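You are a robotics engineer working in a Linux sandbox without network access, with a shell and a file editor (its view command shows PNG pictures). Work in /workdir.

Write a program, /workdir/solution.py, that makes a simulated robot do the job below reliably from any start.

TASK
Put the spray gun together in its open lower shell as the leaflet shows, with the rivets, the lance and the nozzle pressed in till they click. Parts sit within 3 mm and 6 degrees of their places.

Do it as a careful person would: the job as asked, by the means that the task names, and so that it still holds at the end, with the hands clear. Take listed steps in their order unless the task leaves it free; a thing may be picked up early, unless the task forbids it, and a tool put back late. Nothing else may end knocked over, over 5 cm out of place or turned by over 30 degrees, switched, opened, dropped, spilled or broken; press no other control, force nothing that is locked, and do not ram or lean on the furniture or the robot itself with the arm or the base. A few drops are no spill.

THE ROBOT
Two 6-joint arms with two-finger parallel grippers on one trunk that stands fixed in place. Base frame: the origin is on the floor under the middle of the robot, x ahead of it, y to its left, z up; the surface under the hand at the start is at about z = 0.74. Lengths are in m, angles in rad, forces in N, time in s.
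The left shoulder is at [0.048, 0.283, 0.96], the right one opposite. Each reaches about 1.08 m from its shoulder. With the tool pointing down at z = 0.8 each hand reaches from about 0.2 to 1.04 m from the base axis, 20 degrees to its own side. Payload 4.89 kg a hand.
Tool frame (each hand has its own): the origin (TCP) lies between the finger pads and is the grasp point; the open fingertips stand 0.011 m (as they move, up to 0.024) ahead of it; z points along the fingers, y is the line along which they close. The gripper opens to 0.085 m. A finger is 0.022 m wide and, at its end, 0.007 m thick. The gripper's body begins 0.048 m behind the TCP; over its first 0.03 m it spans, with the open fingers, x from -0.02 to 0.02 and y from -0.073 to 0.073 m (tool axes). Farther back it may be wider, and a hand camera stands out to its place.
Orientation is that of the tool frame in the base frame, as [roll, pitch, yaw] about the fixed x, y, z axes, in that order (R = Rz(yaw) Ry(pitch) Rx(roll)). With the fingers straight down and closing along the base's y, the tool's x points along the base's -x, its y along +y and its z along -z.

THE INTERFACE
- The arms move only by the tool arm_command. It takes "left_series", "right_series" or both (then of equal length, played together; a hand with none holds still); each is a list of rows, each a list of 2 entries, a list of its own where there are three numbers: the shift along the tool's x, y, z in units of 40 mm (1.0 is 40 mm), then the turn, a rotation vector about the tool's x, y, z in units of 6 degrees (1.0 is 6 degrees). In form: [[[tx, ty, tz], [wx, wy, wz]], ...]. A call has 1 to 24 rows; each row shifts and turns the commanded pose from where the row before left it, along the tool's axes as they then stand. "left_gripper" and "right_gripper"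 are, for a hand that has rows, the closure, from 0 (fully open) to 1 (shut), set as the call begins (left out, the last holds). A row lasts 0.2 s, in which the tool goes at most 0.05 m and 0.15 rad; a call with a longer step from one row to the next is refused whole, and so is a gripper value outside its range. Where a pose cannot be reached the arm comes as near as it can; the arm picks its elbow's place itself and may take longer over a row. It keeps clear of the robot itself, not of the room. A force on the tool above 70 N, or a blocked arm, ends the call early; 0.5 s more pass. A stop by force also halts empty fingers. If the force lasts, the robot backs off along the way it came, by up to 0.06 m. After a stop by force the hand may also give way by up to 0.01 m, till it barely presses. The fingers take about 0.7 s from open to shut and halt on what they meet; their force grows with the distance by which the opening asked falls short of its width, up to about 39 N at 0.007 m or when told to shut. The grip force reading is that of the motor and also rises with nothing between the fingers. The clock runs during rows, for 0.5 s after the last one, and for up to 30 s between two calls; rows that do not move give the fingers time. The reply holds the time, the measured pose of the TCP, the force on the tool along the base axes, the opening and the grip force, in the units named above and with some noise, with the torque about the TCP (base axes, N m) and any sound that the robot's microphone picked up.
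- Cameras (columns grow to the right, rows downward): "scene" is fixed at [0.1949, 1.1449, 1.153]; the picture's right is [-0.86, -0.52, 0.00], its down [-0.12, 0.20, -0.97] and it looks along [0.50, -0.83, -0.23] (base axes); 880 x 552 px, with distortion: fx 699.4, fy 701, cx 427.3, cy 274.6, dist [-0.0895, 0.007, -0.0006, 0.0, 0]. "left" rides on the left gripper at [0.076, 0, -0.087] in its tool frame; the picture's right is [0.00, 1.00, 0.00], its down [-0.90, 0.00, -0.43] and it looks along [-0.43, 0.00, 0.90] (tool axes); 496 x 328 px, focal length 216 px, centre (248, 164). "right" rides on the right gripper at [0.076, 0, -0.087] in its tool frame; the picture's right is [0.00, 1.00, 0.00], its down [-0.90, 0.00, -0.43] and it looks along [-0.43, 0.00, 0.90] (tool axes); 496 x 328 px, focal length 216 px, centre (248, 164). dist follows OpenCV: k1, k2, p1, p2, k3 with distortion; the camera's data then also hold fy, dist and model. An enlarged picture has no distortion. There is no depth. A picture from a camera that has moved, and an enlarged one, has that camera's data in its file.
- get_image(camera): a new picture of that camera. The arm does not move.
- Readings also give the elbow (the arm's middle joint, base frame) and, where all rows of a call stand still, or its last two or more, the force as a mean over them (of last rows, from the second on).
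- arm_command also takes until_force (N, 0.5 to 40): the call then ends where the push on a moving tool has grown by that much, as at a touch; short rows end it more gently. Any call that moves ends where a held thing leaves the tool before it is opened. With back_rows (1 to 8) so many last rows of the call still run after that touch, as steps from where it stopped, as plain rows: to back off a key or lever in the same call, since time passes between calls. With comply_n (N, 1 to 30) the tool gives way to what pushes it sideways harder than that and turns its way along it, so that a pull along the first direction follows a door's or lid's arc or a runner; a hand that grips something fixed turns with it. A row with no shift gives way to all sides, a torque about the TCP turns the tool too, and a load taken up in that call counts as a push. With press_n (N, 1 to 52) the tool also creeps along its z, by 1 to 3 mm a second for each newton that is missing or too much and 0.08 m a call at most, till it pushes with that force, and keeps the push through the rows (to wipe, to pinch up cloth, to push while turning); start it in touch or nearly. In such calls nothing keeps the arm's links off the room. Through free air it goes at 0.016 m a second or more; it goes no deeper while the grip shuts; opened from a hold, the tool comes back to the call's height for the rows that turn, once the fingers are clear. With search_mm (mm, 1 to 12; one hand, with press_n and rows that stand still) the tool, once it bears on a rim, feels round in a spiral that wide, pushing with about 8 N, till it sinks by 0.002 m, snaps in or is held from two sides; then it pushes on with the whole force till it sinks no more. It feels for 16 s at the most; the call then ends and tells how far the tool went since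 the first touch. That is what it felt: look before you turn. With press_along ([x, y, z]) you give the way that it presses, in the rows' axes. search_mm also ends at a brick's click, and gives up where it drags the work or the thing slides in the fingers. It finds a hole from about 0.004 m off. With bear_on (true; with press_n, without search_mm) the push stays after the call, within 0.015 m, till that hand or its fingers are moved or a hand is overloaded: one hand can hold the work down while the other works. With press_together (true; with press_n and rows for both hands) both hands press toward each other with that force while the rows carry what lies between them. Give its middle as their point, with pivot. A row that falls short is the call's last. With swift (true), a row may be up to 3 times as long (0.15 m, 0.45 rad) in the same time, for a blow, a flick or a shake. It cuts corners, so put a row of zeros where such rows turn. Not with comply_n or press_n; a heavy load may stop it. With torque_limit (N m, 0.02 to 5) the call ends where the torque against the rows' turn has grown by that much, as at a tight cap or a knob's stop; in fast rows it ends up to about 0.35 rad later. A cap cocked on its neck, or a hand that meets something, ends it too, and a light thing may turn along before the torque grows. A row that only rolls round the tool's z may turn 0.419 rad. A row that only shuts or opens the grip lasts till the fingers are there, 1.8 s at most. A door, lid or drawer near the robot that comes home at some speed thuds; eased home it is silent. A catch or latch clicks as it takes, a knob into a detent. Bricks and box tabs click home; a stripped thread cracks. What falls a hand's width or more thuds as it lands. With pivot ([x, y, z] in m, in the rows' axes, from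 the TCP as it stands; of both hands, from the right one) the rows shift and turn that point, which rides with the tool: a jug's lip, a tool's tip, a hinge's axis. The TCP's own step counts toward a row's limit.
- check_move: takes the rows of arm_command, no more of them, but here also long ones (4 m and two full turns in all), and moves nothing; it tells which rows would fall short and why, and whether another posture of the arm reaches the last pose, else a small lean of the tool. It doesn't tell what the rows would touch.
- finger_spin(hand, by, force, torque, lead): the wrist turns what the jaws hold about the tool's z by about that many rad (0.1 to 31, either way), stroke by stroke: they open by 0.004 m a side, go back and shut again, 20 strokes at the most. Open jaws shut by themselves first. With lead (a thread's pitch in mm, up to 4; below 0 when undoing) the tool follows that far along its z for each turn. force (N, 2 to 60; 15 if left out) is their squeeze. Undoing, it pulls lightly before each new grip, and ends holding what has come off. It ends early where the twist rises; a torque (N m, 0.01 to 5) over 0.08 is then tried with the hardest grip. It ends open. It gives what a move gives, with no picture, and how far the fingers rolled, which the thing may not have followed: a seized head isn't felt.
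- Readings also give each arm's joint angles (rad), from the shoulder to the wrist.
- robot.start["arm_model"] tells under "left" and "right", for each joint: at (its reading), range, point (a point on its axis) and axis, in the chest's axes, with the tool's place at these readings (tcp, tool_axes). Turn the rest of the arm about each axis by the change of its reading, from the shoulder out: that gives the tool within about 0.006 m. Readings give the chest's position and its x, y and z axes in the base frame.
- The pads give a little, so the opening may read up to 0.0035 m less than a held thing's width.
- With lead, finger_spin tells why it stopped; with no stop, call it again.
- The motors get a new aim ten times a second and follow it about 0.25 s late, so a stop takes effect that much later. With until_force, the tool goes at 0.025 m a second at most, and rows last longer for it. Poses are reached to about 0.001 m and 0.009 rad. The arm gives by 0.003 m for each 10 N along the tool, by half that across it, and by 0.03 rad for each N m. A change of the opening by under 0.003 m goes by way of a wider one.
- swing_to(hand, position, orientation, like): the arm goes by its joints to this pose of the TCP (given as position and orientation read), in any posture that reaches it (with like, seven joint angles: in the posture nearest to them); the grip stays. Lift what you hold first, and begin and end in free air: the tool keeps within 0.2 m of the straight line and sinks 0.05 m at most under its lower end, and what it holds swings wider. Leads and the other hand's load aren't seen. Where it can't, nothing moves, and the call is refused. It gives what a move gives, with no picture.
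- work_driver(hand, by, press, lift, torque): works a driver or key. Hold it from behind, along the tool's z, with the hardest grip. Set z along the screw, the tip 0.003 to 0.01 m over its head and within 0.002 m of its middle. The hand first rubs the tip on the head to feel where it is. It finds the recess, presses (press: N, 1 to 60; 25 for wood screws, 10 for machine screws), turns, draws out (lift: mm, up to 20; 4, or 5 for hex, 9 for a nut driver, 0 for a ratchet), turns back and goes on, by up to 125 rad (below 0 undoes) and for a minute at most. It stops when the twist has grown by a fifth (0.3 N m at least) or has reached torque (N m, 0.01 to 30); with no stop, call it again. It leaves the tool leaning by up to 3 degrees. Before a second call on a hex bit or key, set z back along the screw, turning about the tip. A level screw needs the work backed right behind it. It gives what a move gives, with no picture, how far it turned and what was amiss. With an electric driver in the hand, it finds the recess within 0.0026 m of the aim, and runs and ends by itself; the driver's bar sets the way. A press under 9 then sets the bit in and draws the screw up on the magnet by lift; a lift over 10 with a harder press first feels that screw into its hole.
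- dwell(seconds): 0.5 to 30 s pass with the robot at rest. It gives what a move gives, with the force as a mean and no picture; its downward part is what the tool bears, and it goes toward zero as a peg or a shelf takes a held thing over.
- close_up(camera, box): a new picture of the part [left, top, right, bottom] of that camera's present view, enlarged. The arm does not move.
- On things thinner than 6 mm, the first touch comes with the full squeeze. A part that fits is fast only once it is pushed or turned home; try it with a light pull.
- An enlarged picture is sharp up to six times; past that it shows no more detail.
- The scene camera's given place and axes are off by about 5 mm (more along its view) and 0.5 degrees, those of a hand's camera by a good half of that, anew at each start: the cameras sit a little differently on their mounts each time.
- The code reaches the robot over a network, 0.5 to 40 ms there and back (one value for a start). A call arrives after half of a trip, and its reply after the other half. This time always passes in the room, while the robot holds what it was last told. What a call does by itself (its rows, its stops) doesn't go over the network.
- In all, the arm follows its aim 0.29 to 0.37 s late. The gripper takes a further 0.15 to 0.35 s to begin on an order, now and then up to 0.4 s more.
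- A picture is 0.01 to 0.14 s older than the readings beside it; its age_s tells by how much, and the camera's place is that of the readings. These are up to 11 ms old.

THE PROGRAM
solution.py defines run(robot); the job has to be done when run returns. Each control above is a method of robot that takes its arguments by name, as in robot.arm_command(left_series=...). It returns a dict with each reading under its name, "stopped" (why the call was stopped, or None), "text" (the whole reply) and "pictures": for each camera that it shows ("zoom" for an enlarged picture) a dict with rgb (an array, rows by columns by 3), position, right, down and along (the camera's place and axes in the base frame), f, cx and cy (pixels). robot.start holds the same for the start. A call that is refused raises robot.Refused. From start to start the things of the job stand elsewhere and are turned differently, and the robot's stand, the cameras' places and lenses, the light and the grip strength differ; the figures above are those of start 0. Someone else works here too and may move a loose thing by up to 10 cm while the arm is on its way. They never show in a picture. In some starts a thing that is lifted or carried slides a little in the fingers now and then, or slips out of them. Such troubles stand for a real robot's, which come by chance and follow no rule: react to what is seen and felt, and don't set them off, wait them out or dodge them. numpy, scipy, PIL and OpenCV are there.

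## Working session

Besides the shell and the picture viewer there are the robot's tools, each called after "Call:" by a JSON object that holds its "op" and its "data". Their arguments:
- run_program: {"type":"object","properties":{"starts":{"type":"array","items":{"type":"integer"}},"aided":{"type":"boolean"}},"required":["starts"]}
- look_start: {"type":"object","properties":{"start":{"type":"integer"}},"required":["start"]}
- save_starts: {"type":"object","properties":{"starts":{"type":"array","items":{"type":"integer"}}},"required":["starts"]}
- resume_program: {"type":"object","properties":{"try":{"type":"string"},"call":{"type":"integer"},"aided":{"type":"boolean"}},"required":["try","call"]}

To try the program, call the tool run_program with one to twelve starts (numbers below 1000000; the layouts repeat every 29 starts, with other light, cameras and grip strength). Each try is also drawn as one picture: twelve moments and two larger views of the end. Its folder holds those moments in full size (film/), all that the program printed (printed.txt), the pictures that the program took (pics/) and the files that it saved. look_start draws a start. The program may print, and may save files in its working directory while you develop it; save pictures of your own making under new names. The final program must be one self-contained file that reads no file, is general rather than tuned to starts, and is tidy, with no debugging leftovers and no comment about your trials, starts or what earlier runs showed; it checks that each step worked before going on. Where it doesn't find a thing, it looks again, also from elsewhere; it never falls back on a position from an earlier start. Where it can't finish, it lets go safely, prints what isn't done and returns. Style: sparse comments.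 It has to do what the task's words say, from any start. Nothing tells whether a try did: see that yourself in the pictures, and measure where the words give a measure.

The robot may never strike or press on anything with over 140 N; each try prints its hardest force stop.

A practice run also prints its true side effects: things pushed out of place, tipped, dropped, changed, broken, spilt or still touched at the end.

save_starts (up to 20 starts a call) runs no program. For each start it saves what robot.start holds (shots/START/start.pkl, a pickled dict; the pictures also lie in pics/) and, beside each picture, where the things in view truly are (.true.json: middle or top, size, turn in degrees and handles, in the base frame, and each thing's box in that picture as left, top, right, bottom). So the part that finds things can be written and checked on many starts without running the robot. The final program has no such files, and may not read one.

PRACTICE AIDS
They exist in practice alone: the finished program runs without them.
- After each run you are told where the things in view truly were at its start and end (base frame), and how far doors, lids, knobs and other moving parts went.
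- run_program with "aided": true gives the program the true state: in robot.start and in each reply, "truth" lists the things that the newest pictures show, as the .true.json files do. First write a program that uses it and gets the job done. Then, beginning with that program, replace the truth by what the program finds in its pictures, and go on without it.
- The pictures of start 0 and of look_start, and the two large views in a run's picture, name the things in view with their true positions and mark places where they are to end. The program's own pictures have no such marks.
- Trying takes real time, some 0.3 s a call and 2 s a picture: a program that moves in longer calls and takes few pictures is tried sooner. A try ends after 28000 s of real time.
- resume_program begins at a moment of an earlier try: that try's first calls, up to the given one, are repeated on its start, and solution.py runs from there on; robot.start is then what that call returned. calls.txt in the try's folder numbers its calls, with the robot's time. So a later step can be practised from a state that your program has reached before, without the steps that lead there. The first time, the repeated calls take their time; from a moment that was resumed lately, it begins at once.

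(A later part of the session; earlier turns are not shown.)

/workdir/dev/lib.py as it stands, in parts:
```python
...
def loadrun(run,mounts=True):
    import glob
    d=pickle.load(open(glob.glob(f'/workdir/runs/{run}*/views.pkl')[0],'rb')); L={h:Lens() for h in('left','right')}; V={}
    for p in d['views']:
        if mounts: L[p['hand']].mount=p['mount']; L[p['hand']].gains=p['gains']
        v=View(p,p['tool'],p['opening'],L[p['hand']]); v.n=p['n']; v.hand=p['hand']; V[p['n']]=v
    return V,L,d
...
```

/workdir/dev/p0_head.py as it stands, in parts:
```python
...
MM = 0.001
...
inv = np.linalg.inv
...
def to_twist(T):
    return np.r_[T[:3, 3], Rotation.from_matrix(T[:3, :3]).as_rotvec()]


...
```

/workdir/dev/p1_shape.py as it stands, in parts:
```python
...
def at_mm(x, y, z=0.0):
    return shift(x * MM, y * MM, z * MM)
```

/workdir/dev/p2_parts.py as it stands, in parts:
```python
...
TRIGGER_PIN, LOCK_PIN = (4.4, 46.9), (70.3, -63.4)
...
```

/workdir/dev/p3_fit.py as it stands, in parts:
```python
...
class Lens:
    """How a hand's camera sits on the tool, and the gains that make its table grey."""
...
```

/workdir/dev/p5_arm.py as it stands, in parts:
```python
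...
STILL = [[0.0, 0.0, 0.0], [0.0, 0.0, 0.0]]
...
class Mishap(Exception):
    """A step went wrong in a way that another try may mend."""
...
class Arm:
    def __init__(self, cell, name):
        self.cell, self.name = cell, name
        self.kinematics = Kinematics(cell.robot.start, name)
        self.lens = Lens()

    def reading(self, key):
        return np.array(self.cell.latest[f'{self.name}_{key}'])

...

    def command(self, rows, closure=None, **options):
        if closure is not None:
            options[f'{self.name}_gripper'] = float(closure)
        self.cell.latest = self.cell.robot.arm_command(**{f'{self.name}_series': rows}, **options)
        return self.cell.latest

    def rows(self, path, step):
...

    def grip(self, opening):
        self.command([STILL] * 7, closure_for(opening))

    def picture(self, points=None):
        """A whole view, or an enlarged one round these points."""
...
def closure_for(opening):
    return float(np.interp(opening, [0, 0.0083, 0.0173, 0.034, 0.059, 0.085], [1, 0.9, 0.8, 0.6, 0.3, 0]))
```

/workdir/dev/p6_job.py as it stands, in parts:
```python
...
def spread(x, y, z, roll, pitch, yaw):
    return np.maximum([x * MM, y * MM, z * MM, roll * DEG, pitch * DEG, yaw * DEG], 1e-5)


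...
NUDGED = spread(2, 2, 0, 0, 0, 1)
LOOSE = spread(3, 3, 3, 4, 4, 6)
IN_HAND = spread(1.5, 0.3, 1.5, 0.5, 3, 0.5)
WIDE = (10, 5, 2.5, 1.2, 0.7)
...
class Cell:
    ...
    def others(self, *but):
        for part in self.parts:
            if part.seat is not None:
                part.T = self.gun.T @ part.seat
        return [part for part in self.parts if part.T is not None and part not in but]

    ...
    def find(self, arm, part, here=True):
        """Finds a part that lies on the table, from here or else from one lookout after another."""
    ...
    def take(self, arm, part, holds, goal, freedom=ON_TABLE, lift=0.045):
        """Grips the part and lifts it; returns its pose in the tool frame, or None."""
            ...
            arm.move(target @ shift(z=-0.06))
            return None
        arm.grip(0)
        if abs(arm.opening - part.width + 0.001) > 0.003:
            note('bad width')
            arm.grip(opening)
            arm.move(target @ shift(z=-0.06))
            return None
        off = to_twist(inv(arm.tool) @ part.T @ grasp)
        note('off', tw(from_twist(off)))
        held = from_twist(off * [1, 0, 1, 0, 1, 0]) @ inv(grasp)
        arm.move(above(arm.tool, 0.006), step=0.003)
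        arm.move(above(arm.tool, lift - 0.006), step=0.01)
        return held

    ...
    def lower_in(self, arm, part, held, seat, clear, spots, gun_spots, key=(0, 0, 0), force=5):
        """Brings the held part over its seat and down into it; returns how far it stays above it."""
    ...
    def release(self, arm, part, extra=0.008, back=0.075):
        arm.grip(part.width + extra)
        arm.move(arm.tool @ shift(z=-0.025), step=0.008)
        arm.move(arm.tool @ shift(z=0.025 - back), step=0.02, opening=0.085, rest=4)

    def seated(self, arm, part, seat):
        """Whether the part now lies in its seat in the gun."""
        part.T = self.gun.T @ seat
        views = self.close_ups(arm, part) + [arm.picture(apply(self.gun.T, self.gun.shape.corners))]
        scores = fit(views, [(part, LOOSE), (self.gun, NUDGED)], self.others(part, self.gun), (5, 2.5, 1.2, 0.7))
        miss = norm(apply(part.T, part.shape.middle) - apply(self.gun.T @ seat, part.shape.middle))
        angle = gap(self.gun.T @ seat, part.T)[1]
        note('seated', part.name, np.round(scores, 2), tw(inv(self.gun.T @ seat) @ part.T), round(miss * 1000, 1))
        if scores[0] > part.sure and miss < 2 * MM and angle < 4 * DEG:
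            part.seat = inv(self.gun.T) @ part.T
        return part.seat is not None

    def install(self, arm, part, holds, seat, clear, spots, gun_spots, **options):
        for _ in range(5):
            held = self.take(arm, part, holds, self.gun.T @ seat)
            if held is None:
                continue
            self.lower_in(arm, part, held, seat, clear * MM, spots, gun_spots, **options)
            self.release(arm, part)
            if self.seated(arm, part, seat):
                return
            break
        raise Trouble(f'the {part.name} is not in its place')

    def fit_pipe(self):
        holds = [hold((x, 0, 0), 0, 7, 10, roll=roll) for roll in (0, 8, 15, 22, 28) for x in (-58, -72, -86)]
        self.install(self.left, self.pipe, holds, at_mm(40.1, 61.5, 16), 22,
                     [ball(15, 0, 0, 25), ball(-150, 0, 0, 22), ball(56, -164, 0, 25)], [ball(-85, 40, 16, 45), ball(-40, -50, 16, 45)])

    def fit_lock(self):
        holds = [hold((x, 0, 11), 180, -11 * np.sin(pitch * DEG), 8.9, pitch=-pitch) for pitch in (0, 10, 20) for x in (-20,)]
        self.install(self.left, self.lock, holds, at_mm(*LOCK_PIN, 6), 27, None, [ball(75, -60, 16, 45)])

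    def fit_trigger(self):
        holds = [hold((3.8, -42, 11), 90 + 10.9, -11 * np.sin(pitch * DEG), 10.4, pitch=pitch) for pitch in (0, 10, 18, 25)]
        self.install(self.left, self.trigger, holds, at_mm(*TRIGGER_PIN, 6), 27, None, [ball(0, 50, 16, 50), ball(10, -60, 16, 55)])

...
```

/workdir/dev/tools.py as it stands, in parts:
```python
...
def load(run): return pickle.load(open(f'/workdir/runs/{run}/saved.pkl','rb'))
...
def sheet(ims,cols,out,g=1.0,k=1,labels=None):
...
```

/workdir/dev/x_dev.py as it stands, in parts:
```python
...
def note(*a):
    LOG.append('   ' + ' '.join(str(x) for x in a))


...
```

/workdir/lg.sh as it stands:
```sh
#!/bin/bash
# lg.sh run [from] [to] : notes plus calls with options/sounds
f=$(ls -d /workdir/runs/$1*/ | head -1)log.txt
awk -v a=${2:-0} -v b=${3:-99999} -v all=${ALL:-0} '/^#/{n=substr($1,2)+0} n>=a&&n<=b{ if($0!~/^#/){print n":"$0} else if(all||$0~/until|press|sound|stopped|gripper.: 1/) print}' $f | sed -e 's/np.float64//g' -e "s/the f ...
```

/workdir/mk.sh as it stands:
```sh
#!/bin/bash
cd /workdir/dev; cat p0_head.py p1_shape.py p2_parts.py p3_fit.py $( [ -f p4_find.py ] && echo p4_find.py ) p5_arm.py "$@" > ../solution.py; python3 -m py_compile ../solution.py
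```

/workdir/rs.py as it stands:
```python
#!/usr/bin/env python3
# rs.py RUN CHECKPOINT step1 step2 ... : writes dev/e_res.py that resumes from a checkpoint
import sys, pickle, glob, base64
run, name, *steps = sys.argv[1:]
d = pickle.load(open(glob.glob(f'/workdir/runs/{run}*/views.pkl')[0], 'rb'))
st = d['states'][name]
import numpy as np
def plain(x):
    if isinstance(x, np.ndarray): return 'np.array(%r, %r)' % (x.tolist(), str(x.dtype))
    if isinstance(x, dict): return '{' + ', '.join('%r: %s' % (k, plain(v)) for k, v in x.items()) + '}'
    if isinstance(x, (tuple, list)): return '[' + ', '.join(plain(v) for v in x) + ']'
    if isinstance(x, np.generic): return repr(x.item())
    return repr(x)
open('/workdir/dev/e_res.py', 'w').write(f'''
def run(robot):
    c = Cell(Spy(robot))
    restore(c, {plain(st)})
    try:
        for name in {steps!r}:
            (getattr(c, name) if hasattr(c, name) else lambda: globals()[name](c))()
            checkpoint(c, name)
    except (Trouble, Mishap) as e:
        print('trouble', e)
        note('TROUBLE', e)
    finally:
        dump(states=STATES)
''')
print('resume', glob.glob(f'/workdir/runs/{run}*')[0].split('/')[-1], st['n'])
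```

View /workdir/pics/s1.png

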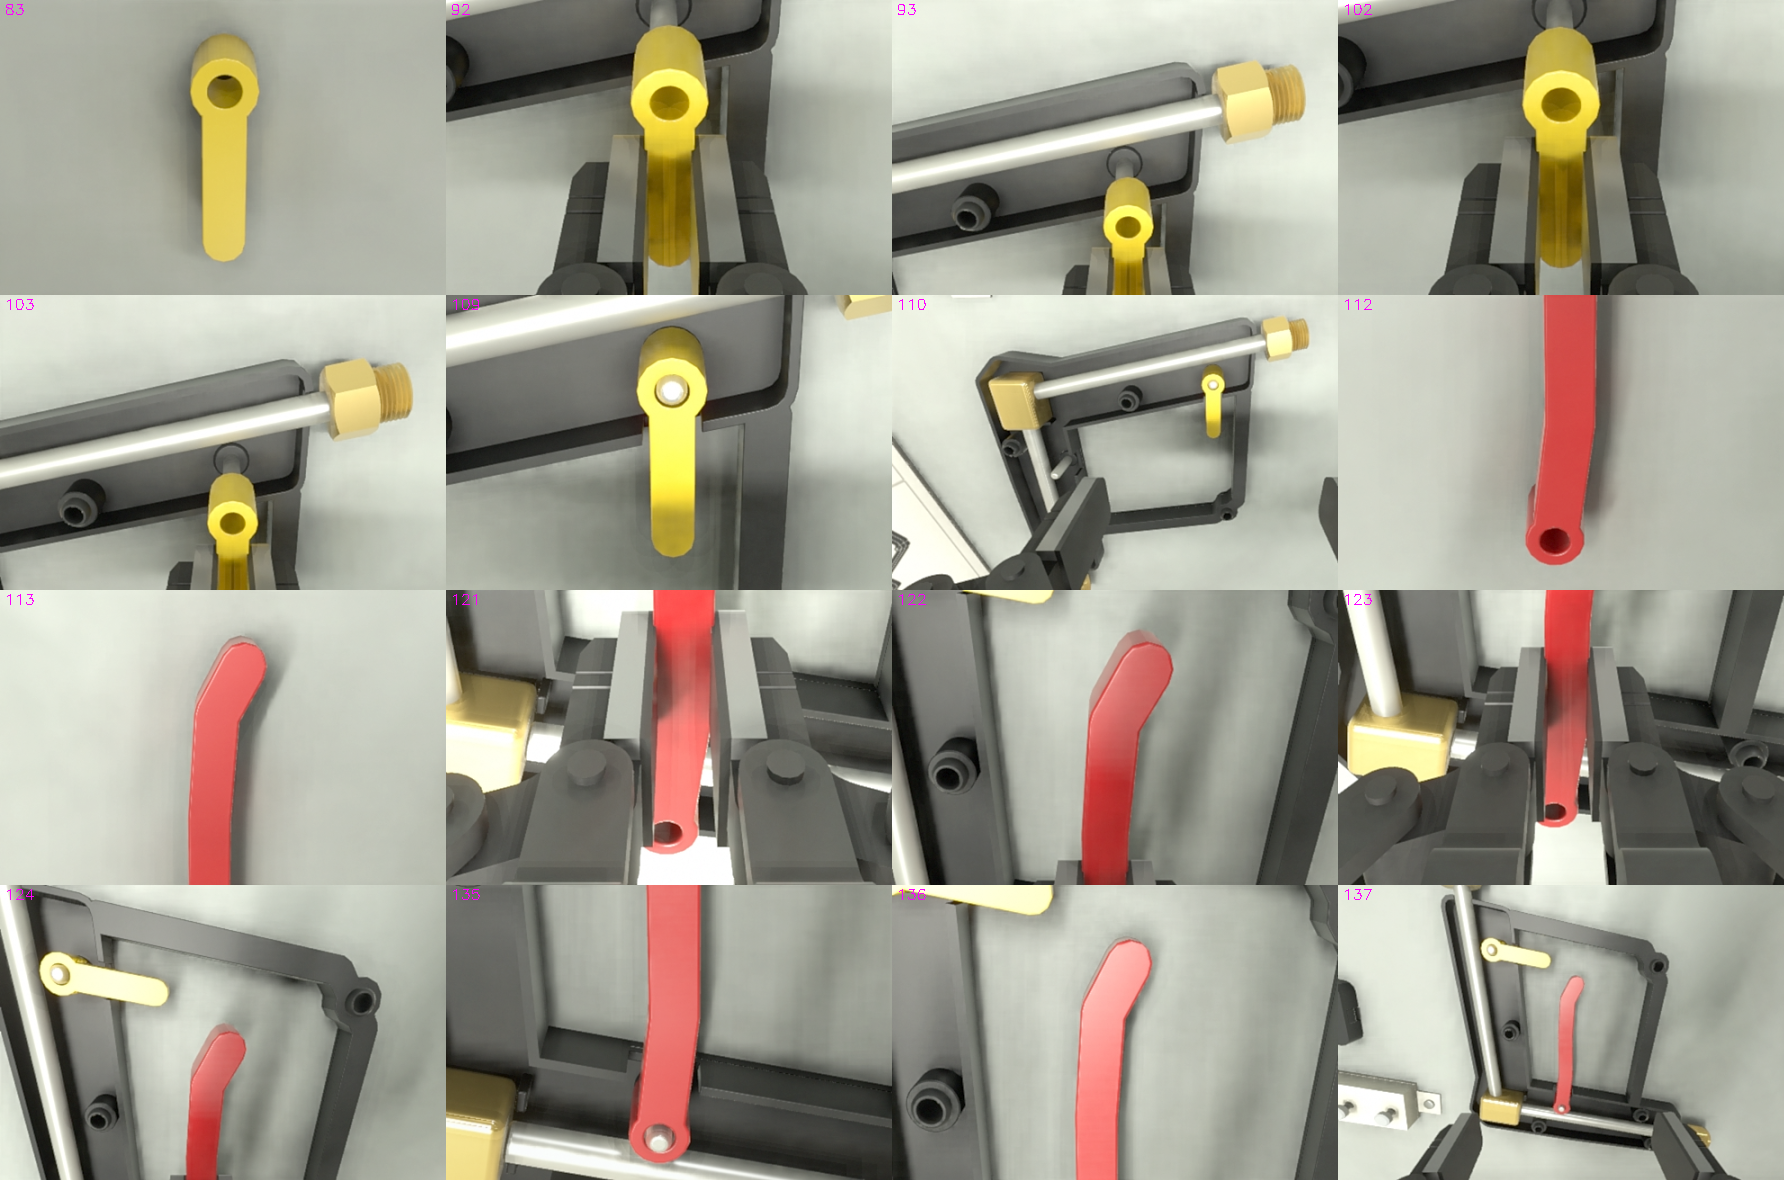

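View /workdir/runs/013_start0/film.png

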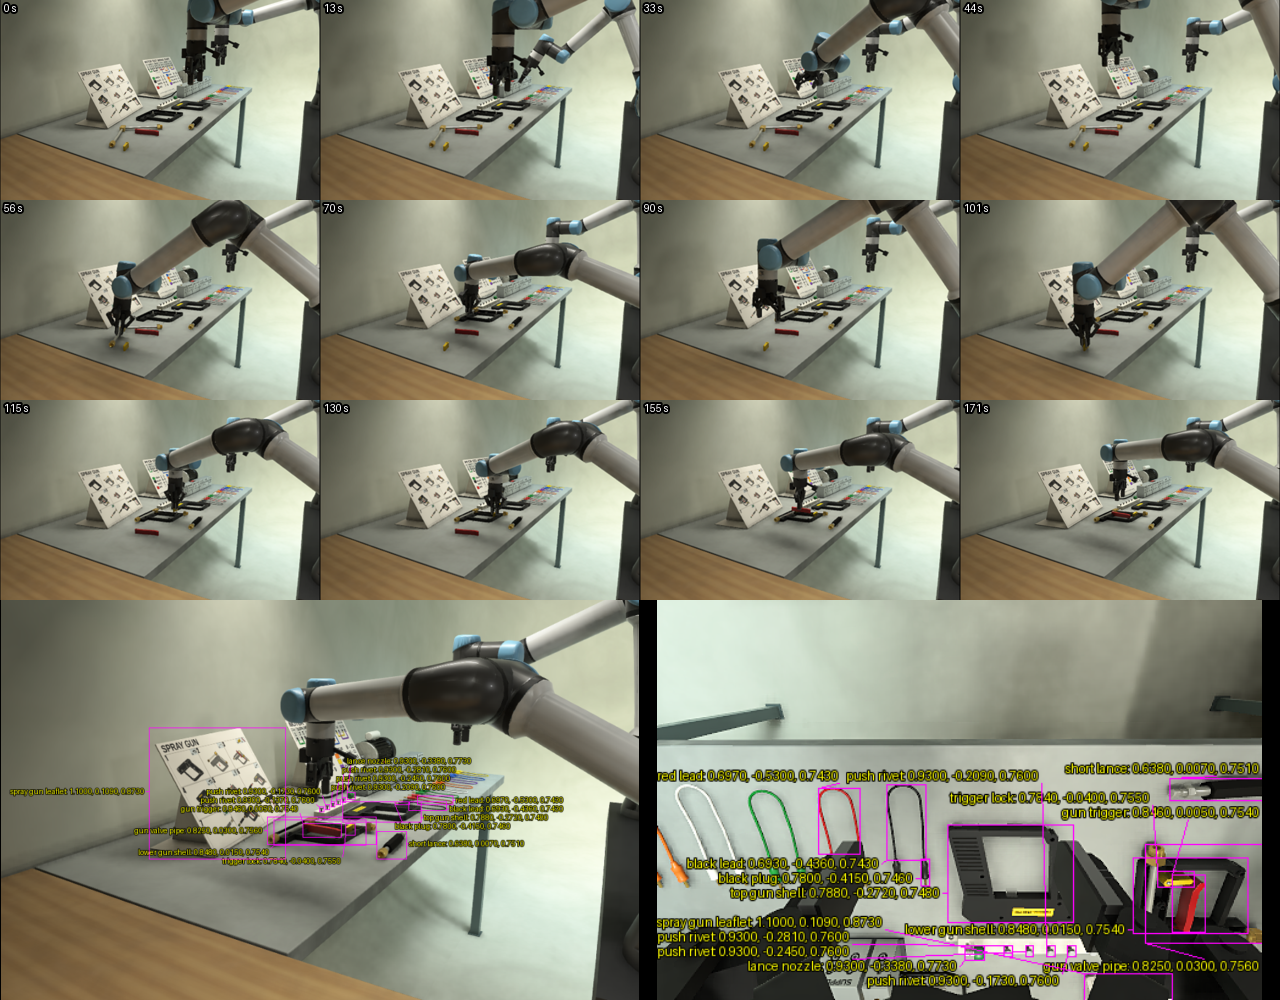

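```bash
cd /workdir && ls runs/013_start0/ runs/013_start0/film runs/013_start0/pics | head -60; cat runs/013_start0/printed.txt | head
```

```text
runs/013_start0/:
calls.txt
film
film.png
log.txt
pics
printed.txt
solution.py
views.pkl

runs/013_start0/film:
00_0s.png
01_13s.png
02_33s.png
03_44s.png
04_56s.png
05_70s.png
06_90s.png
07_101s.png
08_115s.png
09_130s.png
10_155s.png
11_171s.png

runs/013_start0/pics:
094_zoom.json
094_zoom.png
098_zoom.json
098_zoom.png
110_zoom.json
110_zoom.png
111_zoom.json
111_zoom.png
122_zoom.json
122_zoom.png
123_zoom.json
123_zoom.png
130_zoom.json
130_zoom.png
131_zoom.json
131_zoom.png
134_zoom.json
134_zoom.png
135_zoom.json
135_zoom.png
144_zoom.json
144_zoom.png
145_zoom.json
145_zoom.png
146_zoom.json
146_zoom.png
147_zoom.json
147_zoom.png
160_zoom.json
160_zoom.png
161_zoom.json
161_zoom.png
162_zoom.json
162_zoom.png
trouble the trigger is not in its place
```

```bash
cd /workdir && python3 - <<'E'
p='dev/p6_job.py'; s=open(p).read()
s=s.replace("[(part, LOOSE), (self.gun, NUDGED)], self.others(part, self.gun), (5, 2.5, 1.2, 0.7))","[(part, SEATED), (self.gun, NUDGED)], self.others(part, self.gun), (5, 2.5, 1.2, 0.7))")
s=s.replace("IN_HAND =","SEATED = spread(3, 3, 0.1, 0.3, 0.3, 6)\nIN_HAND =")
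s=s.replace("at_mm(*LOCK_PIN, 6)","at_mm(*LOCK_PIN, 5.5)").replace("at_mm(*TRIGGER_PIN, 6)","at_mm(*TRIGGER_PIN, 5.5)")
open(p,'w').write(s)
E
./rs.py 013 fit_lock fit_trigger fit_top && ./mk.sh p6_job.py x_dev.py e_res.py; sed -n 109,111p runs/013_start0/calls.txt
cat > sh.py <<'E'
#!/usr/bin/env python3
# sh.py RUN from to [cols] [scale] : sheet of the program's pictures
import sys
exec(open('/workdir/dev/lib.py').read())
V,L,d=loadrun(sys.argv[1])
if ',' in sys.argv[2]: ns=[int(x) for x in sys.argv[2].split(',') if x]; rest=sys.argv[3:]
else: ns=[n for n in sorted(V) if int(sys.argv[2])<=n<=int(sys.argv[3])]; rest=sys.argv[4:]
cols=int(rest[0]) if rest else 4; k=float(rest[1]) if len(rest)>1 else 0.8
print(ns); tl.sheet([V[n].rgb for n in ns],cols,'s1.png',0.7,k,ns)
E
chmod +x sh.py
```

```text
resume 013_start0 110
109 133.7 s close_up
110 133.7 s close_up
111 137.1 s arm_command
```

Call:
{"op": "resume_program", "data": {"try": "013_start0", "call": 110, "aided": true}}

```text
start 0: the program ran to its end; ended at 152 s after 11 calls; force stops 0; side effects: none; picture: runs/014_start0/film.png
truly, at the start (base frame, m): lower gun shell middle [0.848, 0.013, 0.754], turned -90.0 degrees; gun valve pipe middle [0.789, 0.301, 0.751], turned 130.0 degrees; gun trigger middle [0.775, 0.255, 0.75], turned -80.0 degrees; trigger lock middle [0.76, 0.428, 0.75], turned -71.0 degrees; top gun shell middle [0.788, -0.272, 0.748], turned -91.0 degrees; push rivet middle [0.93, -0.137, 0.76], turned 180.0 degrees; push rivet middle [0.93, -0.173, 0.76], turned 180.0 degrees; push rivet middle [0.93, -0.209, 0.76], turned 180.0 degrees; push rivet middle [0.93, -0.245, 0.76], turned 180.0 degrees; push rivet middle [0.93, -0.281, 0.76], turned 180.0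 degrees; short lance middle [0.638, 0.007, 0.751], turned 20.0 degrees; lance nozzle middle [0.93, -0.338, 0.773], turned -167.0 degrees; black lead middle [0.693, -0.436, 0.743]; black plug middle [0.78, -0.415, 0.746], turned -90.0 degrees; black plug middle [0.78, -0.457, 0.746], turned -90.0 degrees; red lead middle [0.697, -0.53, 0.743]
truly, at the end (base frame, m): lower gun shell middle [0.847, 0.015, 0.754], turned -90.0 degrees; gun valve pipe middle [0.823, 0.03, 0.756], turned 157.0 degrees; gun trigger middle [0.783, 0.228, 0.75], turned -81.0 degrees; trigger lock middle [0.783, -0.04, 0.755], turned -90.0 degrees; top gun shell middle [0.788, -0.272, 0.748], turned -91.0 degrees; push rivet middle [0.93, -0.137, 0.76], turned 180.0 degrees; push rivet middle [0.93, -0.173, 0.76], turned 180.0 degrees; push rivet middle [0.93, -0.209, 0.76], turned 180.0 degrees; push rivet middle [0.93, -0.245, 0.76], turned 180.0 degrees; push rivet middle [0.93, -0.281, 0.76], turned 180.0 degrees; short lance middle [0.638, 0.007, 0.751], turned 20.0 degrees; lance nozzle middle [0.93, -0.338, 0.773], turned -167.0 degrees; black lead middle [0.693, -0.436, 0.743]; spray gun leaflet middle [1.1, 0.109, 0.873], turned -79.0 degrees; black plug middle [0.78, -0.415, 0.746], turned -90.0 degrees; red lead middle [0.697, -0.53, 0.743]
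trouble the left hand did not arrive
```

```bash
cd /workdir && ALL=1 W=400 ./lg.sh 014; ./sh.py 014 0 999 3; cat runs/014_start0/printed.txt;  python3 - <<'E'
import pickle
d=pickle.load(open('/workdir/runs/014_start0/views.pkl','rb'))
for n,t in d['texts'][-3:]: print(n,[l for l in t.split('\n') if not l.startswith(('right','chest'))])
E
```

```text
:   choose trigger 1 [0]
#111 t137.1 l n13 {'left_gripper': 0.0} p[781.4, 256.9, 862.3] F[0.0, -0.2, 0.9] M[0.0, 0.02, -0.02] w85.4 g0 
111:   measure trigger 0.94 [822.77 268.21 740.47 yaw -80.29 tilt 0.00 -0.00] [-0.01, -0.11, 0.0, -0.0, -0.0, -0.1]
#114 t139.2 l n6 {'left_gripper': 0.69} p[781.6, 257.3, 803.3] F[-0.9, 0.2, 0.3] M[-0.02, 0.0, -0.02] w26.3 g0 
#115 t140.6 l n4 {} p[782.3, 256.2, 805.4] F[-2.0, -0.1, -0.4] M[-0.01, -0.07, 0.02] w26.3 g0 
#116 t142.1 l n4 {} p[782.3, 257.7, 805.6] F[0.1, 0.6, 0.4] M[-0.02, -0.01, -0.03] w26.3 g0 
#117 t144.8 l n10 {'until_force': 5} p[781.1, 257.9, 776.5] F[-0.3, -0.6, 0.3] M[0.03, -0.03, -0.03] w26.3 g0 
#118 t147.5 l n7 {'left_gripper': 1.0} p[781.1, 257.9, 776.6] F[-0.2, -0.4, 0.0] M[-0.01, 0.01, -0.01] w10.8 g39 
118:   off [-0.66, -0.81, 1.13, 0.09, -0.0, 0.28]
#119 t148.6 l n2 {} p[781.0, 258.0, 782.3] F[-0.4, -0.2, 0.0] M[0.0, 0.0, 0.01] w10.8 g39 
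#120 t150.1 l n4 {} p[782.0, 257.6, 820.9] F[-0.8, 0.8, 0.3] M[0.04, 0.01, -0.01] w10.8 g39 
#121 t152.1 l n17 {} p[813.5, 143.9, 815.5] F[-1.1, 2.0, -0.8] M[-0.1, -0.1, 0.01] w0.0 g31 {'stopped': 'stopped in row 8 (left hand): the held thing left the tool; the commanded pose is now the measured one', 'stopped in row 8 (left hand)': 'the held thing left the tool; the commanded pose is now the measured one'}
121:   TROUBLE the left hand did not arrive
[112, 113]
trouble the left hand did not arrive
119 ['t: 148.6', 'left_position: [0.781, 0.258, 0.7823]', 'left_orientation: [3.14, 0.0, -2.777]', 'left_ft_force: [-0.4, -0.2, 0.0]', 'left_moment: [0.0, 0.0, 0.01]', 'left_grip_width: 0.0108', 'left_gripper_force: 38.6', 'left_joint angles: [0.038, 0.812, 0.0, 1.381, 2.19, 1.571, 0.405]', 'left_elbow: [0.3675, 0.4014, 1.2559]', "left joints allow a turn about the tool's z of: [3.316, -2.618]"]
120 ['t: 150.1', 'left_position: [0.782, 0.2576, 0.8209]', 'left_orientation: [3.14, -0.001, -2.777]', 'left_ft_force: [-0.8, 0.8, 0.3]', 'left_moment: [0.04, 0.01, -0.01]', 'left_grip_width: 0.0108', 'left_gripper_force: 38.9', 'left_joint angles: [0.04, 0.763, 0.0, 1.356, 2.117, 1.571, 0.405]', 'left_elbow: [0.3523, 0.4006, 1.2663]', "left joints allow a turn about the tool's z of: [3.316, -2.618]"]
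121 ['t: 152.1', 'left_position: [0.8135, 0.1439, 0.8155]', 'left_orientation: [-3.14, -0.003, -2.861]', 'left_ft_force: [-1.1, 2.0, -0.8]', 'left_moment: [-0.1, -0.1, 0.01]', 'left_grip_width: 0.0', 'left_gripper_force: 31.4', 'left_joint angles: [0.183, 0.909, 0.0, 1.091, 1.997, 1.569, 0.466]', 'left_elbow: [0.3906, 0.3504, 1.2193]', "left joints allow a turn about the tool's z of: [3.491, -2.443]", 'stopped in row 8 (left hand): the held thing left the tool; the commanded pose is now the measured one']
```

View /workdir/pics/s1.png

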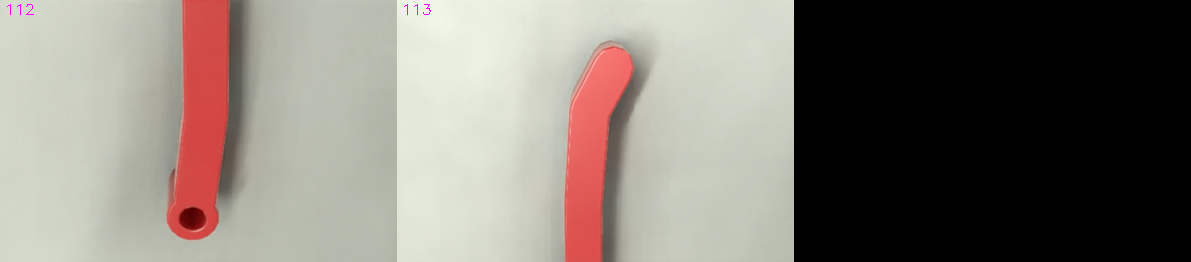

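```bash
cd /workdir && python3 - <<'E'
p='dev/p5_arm.py'; s=open(p).read()
s=s.replace('''        self.lens = Lens()

''','''        self.lens = Lens()
        self.load = None

''')
s=s.replace('''**options)
        return self.cell.latest
''','''**options)
        if self.load is not None and self.opening < self.load - 0.004:
            self.load = None
            raise Mishap(f'the {self.name} hand lost what it held')
        return self.cell.latest
''')
s=s.replace('''    def grip(self, opening):
        self.command([STILL] * 7, closure_for(opening))
''','''    def grip(self, opening):
        self.load = None
        self.command([STILL] * 7, closure_for(opening))
''')
open(p,'w').write(s)
p='dev/p6_job.py'; s=open(p).read()
s=s.replace('''        off = to_twist(inv(arm.tool) @ part.T @ grasp)
''','''        arm.load = arm.opening
        off = to_twist(inv(arm.tool) @ part.T @ grasp)
''')
s=s.replace('''            held = self.take(arm, part, holds, self.gun.T @ seat)
            if held is None:
                continue
            self.lower_in(arm, part, held, seat, clear * MM, spots, gun_spots, **options)
            self.release(arm, part)
            if self.seated(arm, part, seat):
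                return
            break
''','''            try:
                held = self.take(arm, part, holds, self.gun.T @ seat)
                if held is None:
                    continue
                self.lower_in(arm, part, held, seat, clear * MM, spots, gun_spots, **options)
                self.release(arm, part)
                if self.seated(arm, part, seat):
                    return
                break
            except Mishap as mishap:
                note('MISHAP', mishap)
                if arm.load is not None:
                    raise
                self.find(arm, part, here=False)
''')
open(p,'w').write(s)
E
./mk.sh p6_job.py x_dev.py e_res.py
```

```text
(no output)
```

Call:
{"op": "resume_program", "data": {"try": "013_start0", "call": 110, "aided": true}}

```text
start 0: the program ran to its end; ended at 216 s after 65 calls; force stops 0; side effects: none; picture: runs/015_start0/film.png
truly, at the start (base frame, m): lower gun shell middle [0.848, 0.013, 0.754], turned -90.0 degrees; gun valve pipe middle [0.789, 0.301, 0.751], turned 130.0 degrees; gun trigger middle [0.775, 0.255, 0.75], turned -80.0 degrees; trigger lock middle [0.76, 0.428, 0.75], turned -71.0 degrees; top gun shell middle [0.788, -0.272, 0.748], turned -91.0 degrees; push rivet middle [0.93, -0.137, 0.76], turned 180.0 degrees; push rivet middle [0.93, -0.173, 0.76], turned 180.0 degrees; push rivet middle [0.93, -0.209, 0.76], turned 180.0 degrees; push rivet middle [0.93, -0.245, 0.76], turned 180.0 degrees; push rivet middle [0.93, -0.281, 0.76], turned 180.0 degrees; short lance middle [0.638, 0.007, 0.751], turned 20.0 degrees; lance nozzle middle [0.93, -0.338, 0.773], turned -167.0 degrees; black lead middle [0.693, -0.436, 0.743]; black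 plug middle [0.78, -0.415, 0.746], turned -90.0 degrees; black plug middle [0.78, -0.457, 0.746], turned -90.0 degrees; red lead middle [0.697, -0.53, 0.743]
truly, at the end (base frame, m): lower gun shell middle [0.847, 0.015, 0.754], turned -90.0 degrees; gun valve pipe middle [0.825, 0.03, 0.756], turned 157.0 degrees; gun trigger middle [0.846, 0.006, 0.754], turned -90.0 degrees; trigger lock middle [0.783, -0.04, 0.755], turned -90.0 degrees; top gun shell middle [0.848, 0.015, 0.764], turned -90.0 degrees; push rivet middle [0.93, -0.137, 0.76], turned 180.0 degrees; push rivet middle [0.93, -0.173, 0.76], turned 180.0 degrees; push rivet middle [0.93, -0.209, 0.76], turned 180.0 degrees; push rivet middle [0.93, -0.245, 0.76], turned 180.0 degrees; push rivet middle [0.93, -0.281, 0.76], turned 180.0 degrees; short lance middle [0.638, 0.007, 0.751], turned 20.0 degrees; lance nozzle middle [0.93, -0.338, 0.773], turned -167.0 degrees; spray gun leaflet middle [1.1, 0.109, 0.873], turned -79.0 degrees; black plug middle [0.78, -0.415, 0.746], turned -90.0 degrees; black plug middle [0.78, -0.457, 0.746], turned -90.0 degrees; black lead middle [0.693, -0.436, 0.743]
```

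```bash
cd /workdir && ALL=1 W=170 ./lg.sh 015 116 | grep -v " n4 {} "; ./sh.py 015 140 999 4
```

```text
#116 t143.1 l n9 {'until_force': 5} p[782.5, 257.6, 775.3] F[-0.2, -0.4, -0.2] M[-0.01, -0.01, 0.0] w26.3 g0 
#117 t145.8 l n7 {'left_gripper': 1.0} p[782.5, 257.6, 775.5] F[0.5, 0.3, 1.0] M[0.02, -0.04, 0.0] w10.7 g38 
117:   off [0.3, -0.19, 0.03, 0.21, -0.11, 0.15]
#118 t147.1 l n3 {} p[783.8, 257.0, 781.2] F[-0.1, 0.9, -0.6] M[0.01, 0.0, -0.02] w10.7 g39 
#120 t152.6 l n17 {} p[850.4, 8.3, 807.2] F[0.1, 1.0, -1.3] M[0.02, -0.02, 0.0] w10.7 g39 
120:   sight trigger [0.96 0.91] in hand [0.21, 0.68, -0.83, -0.48, 0.7, 0.33] gun [0.31, 0.3, 0.0, 0.0, -0.0, -0.02]
#131 t163.3 l n12 {'until_force': 5} p[853.1, 6.8, 800.8] F[-0.4, 0.0, 1.0] M[0.01, 0.01, 0.03] w10.7 g39 {'stopped': "stopped in row 4 (left hand): the force on the tool
131:   down trigger 20.5 [-0.11, 0.77, 20.47, -0.19, -0.09, 0.01]
#132 t165.0 l n5 {} p[851.8, 6.2, 808.2] F[0.1, 0.4, -1.5] M[0.01, 0.03, 0.02] w10.7 g39 
132:   sight trigger [0.94 0.88] in hand [0.23, 0.07, -0.3, 0.0, 0.08, 0.13] gun [-0.01, 0.14, -0.0, -0.0, 0.0, -0.03]
#138 t170.0 l n12 {'until_force': 5} p[853.2, 6.3, 780.6] F[-1.0, 1.4, 3.9] M[0.02, -0.11, 0.0] w10.7 g39 
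138:   down trigger 0.9 [0.24, 0.78, 0.92, 0.27, 0.1, 0.04]
#139 t172.9 l n7 {'left_gripper': 0.79} p[853.2, 6.4, 780.7] F[1.3, -0.1, 0.9] M[0.0, 0.01, -0.01] w18.0 g0 
#141 t176.5 l n7 {'left_gripper': 0.0} p[852.0, 6.7, 852.9] F[-0.5, -0.4, 0.0] M[0.02, 0.0, -0.03] w85.0 g0 
141:   seated trigger [0.85 0.83] [-0.29, 0.67, 0.0, -0.03, 0.0, 0.03] 0.7
141:   CHECKPOINT fit_trigger 144
#145 t180.5 l n15 {} p[559.6, 361.5, 982.7] F[-1.0, -0.9, -0.4] M[-0.05, 0.01, -0.03] w85.0 g0 
145:   choose top shell 1 [0]
#146 t183.2 r n10 {'right_gripper': 0.0} p[800.9, -334.8, 850.6] F[0.1, 0.5, -0.4] M[-0.02, 0.0, -0.02] w85.1 g0 
146:   measure top shell 0.95 [787.83 -272.00 740.47 yaw -90.51 tilt -0.00 -0.00] [-0.15, -0.28, 0.0, 0.0, 0.0, -0.02]
#151 t185.3 r n6 {'right_gripper': 0.27} p[799.1, -336.0, 795.8] F[-0.1, -1.1, -0.2] M[-0.03, 0.0, 0.01] w62.2 g0 
#152 t188.0 r n10 {'until_force': 5} p[797.7, -336.6, 764.5] F[-0.9, 0.2, -0.2] M[-0.02, 0.01, 0.01] w62.2 g0 
#153 t190.9 r n7 {'right_gripper': 1.0} p[797.7, -336.5, 764.7] F[-0.2, 0.0, -0.3] M[-0.05, 0.0, 0.01] w45.8 g38 
153:   off [-1.7, 0.45, -0.55, 0.09, -0.0, 0.35]
#154 t192.2 r n3 {} p[797.8, -336.6, 770.6] F[0.0, -0.6, -0.4] M[-0.05, 0.0, 0.0] w45.8 g39 
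#156 t198.2 r n19 {} p[858.9, -47.6, 797.2] F[0.2, 0.0, -0.5] M[-0.07, 0.0, 0.03] w45.8 g39 
156:   sight top shell [0.91 0.81] in hand [0.15, 0.15, 0.02, -0.0, -0.01, 0.26] gun [0.3, -0.72, -0.0, 0.0, -0.0, 0.38]
#167 t210.0 r n9 {'until_force': 5} p[857.4, -48.7, 780.7] F[-0.2, 0.5, 0.3] M[-0.03, -0.02, 0.03] w45.8 g38 {'stopped': "stopped in row 9 (right hand): the force on the 
167:   down top shell 0.1 [-0.14, 0.33, 0.08, 0.13, 0.11, -0.03]
#168 t212.7 r n7 {'right_gripper': 0.37} p[857.5, -48.6, 780.7] F[0.0, 0.1, 0.2] M[-0.02, -0.01, -0.04] w53.8 g0 
#170 t216.2 r n7 {'right_gripper': 0.0} p[857.5, -49.5, 855.5] F[0.3, 0.1, 0.3] M[0.02, -0.01, 0.01] w84.8 g0 
170:   seated top shell [0.91 0.67] [0.0, 0.44, 0.04, 0.01, 0.08, 0.02] 0.4
170:   CHECKPOINT fit_top 175
[142, 143, 144, 147, 148, 149, 150, 157, 158, 159, 160, 171, 172, 173, 174, 175]
```

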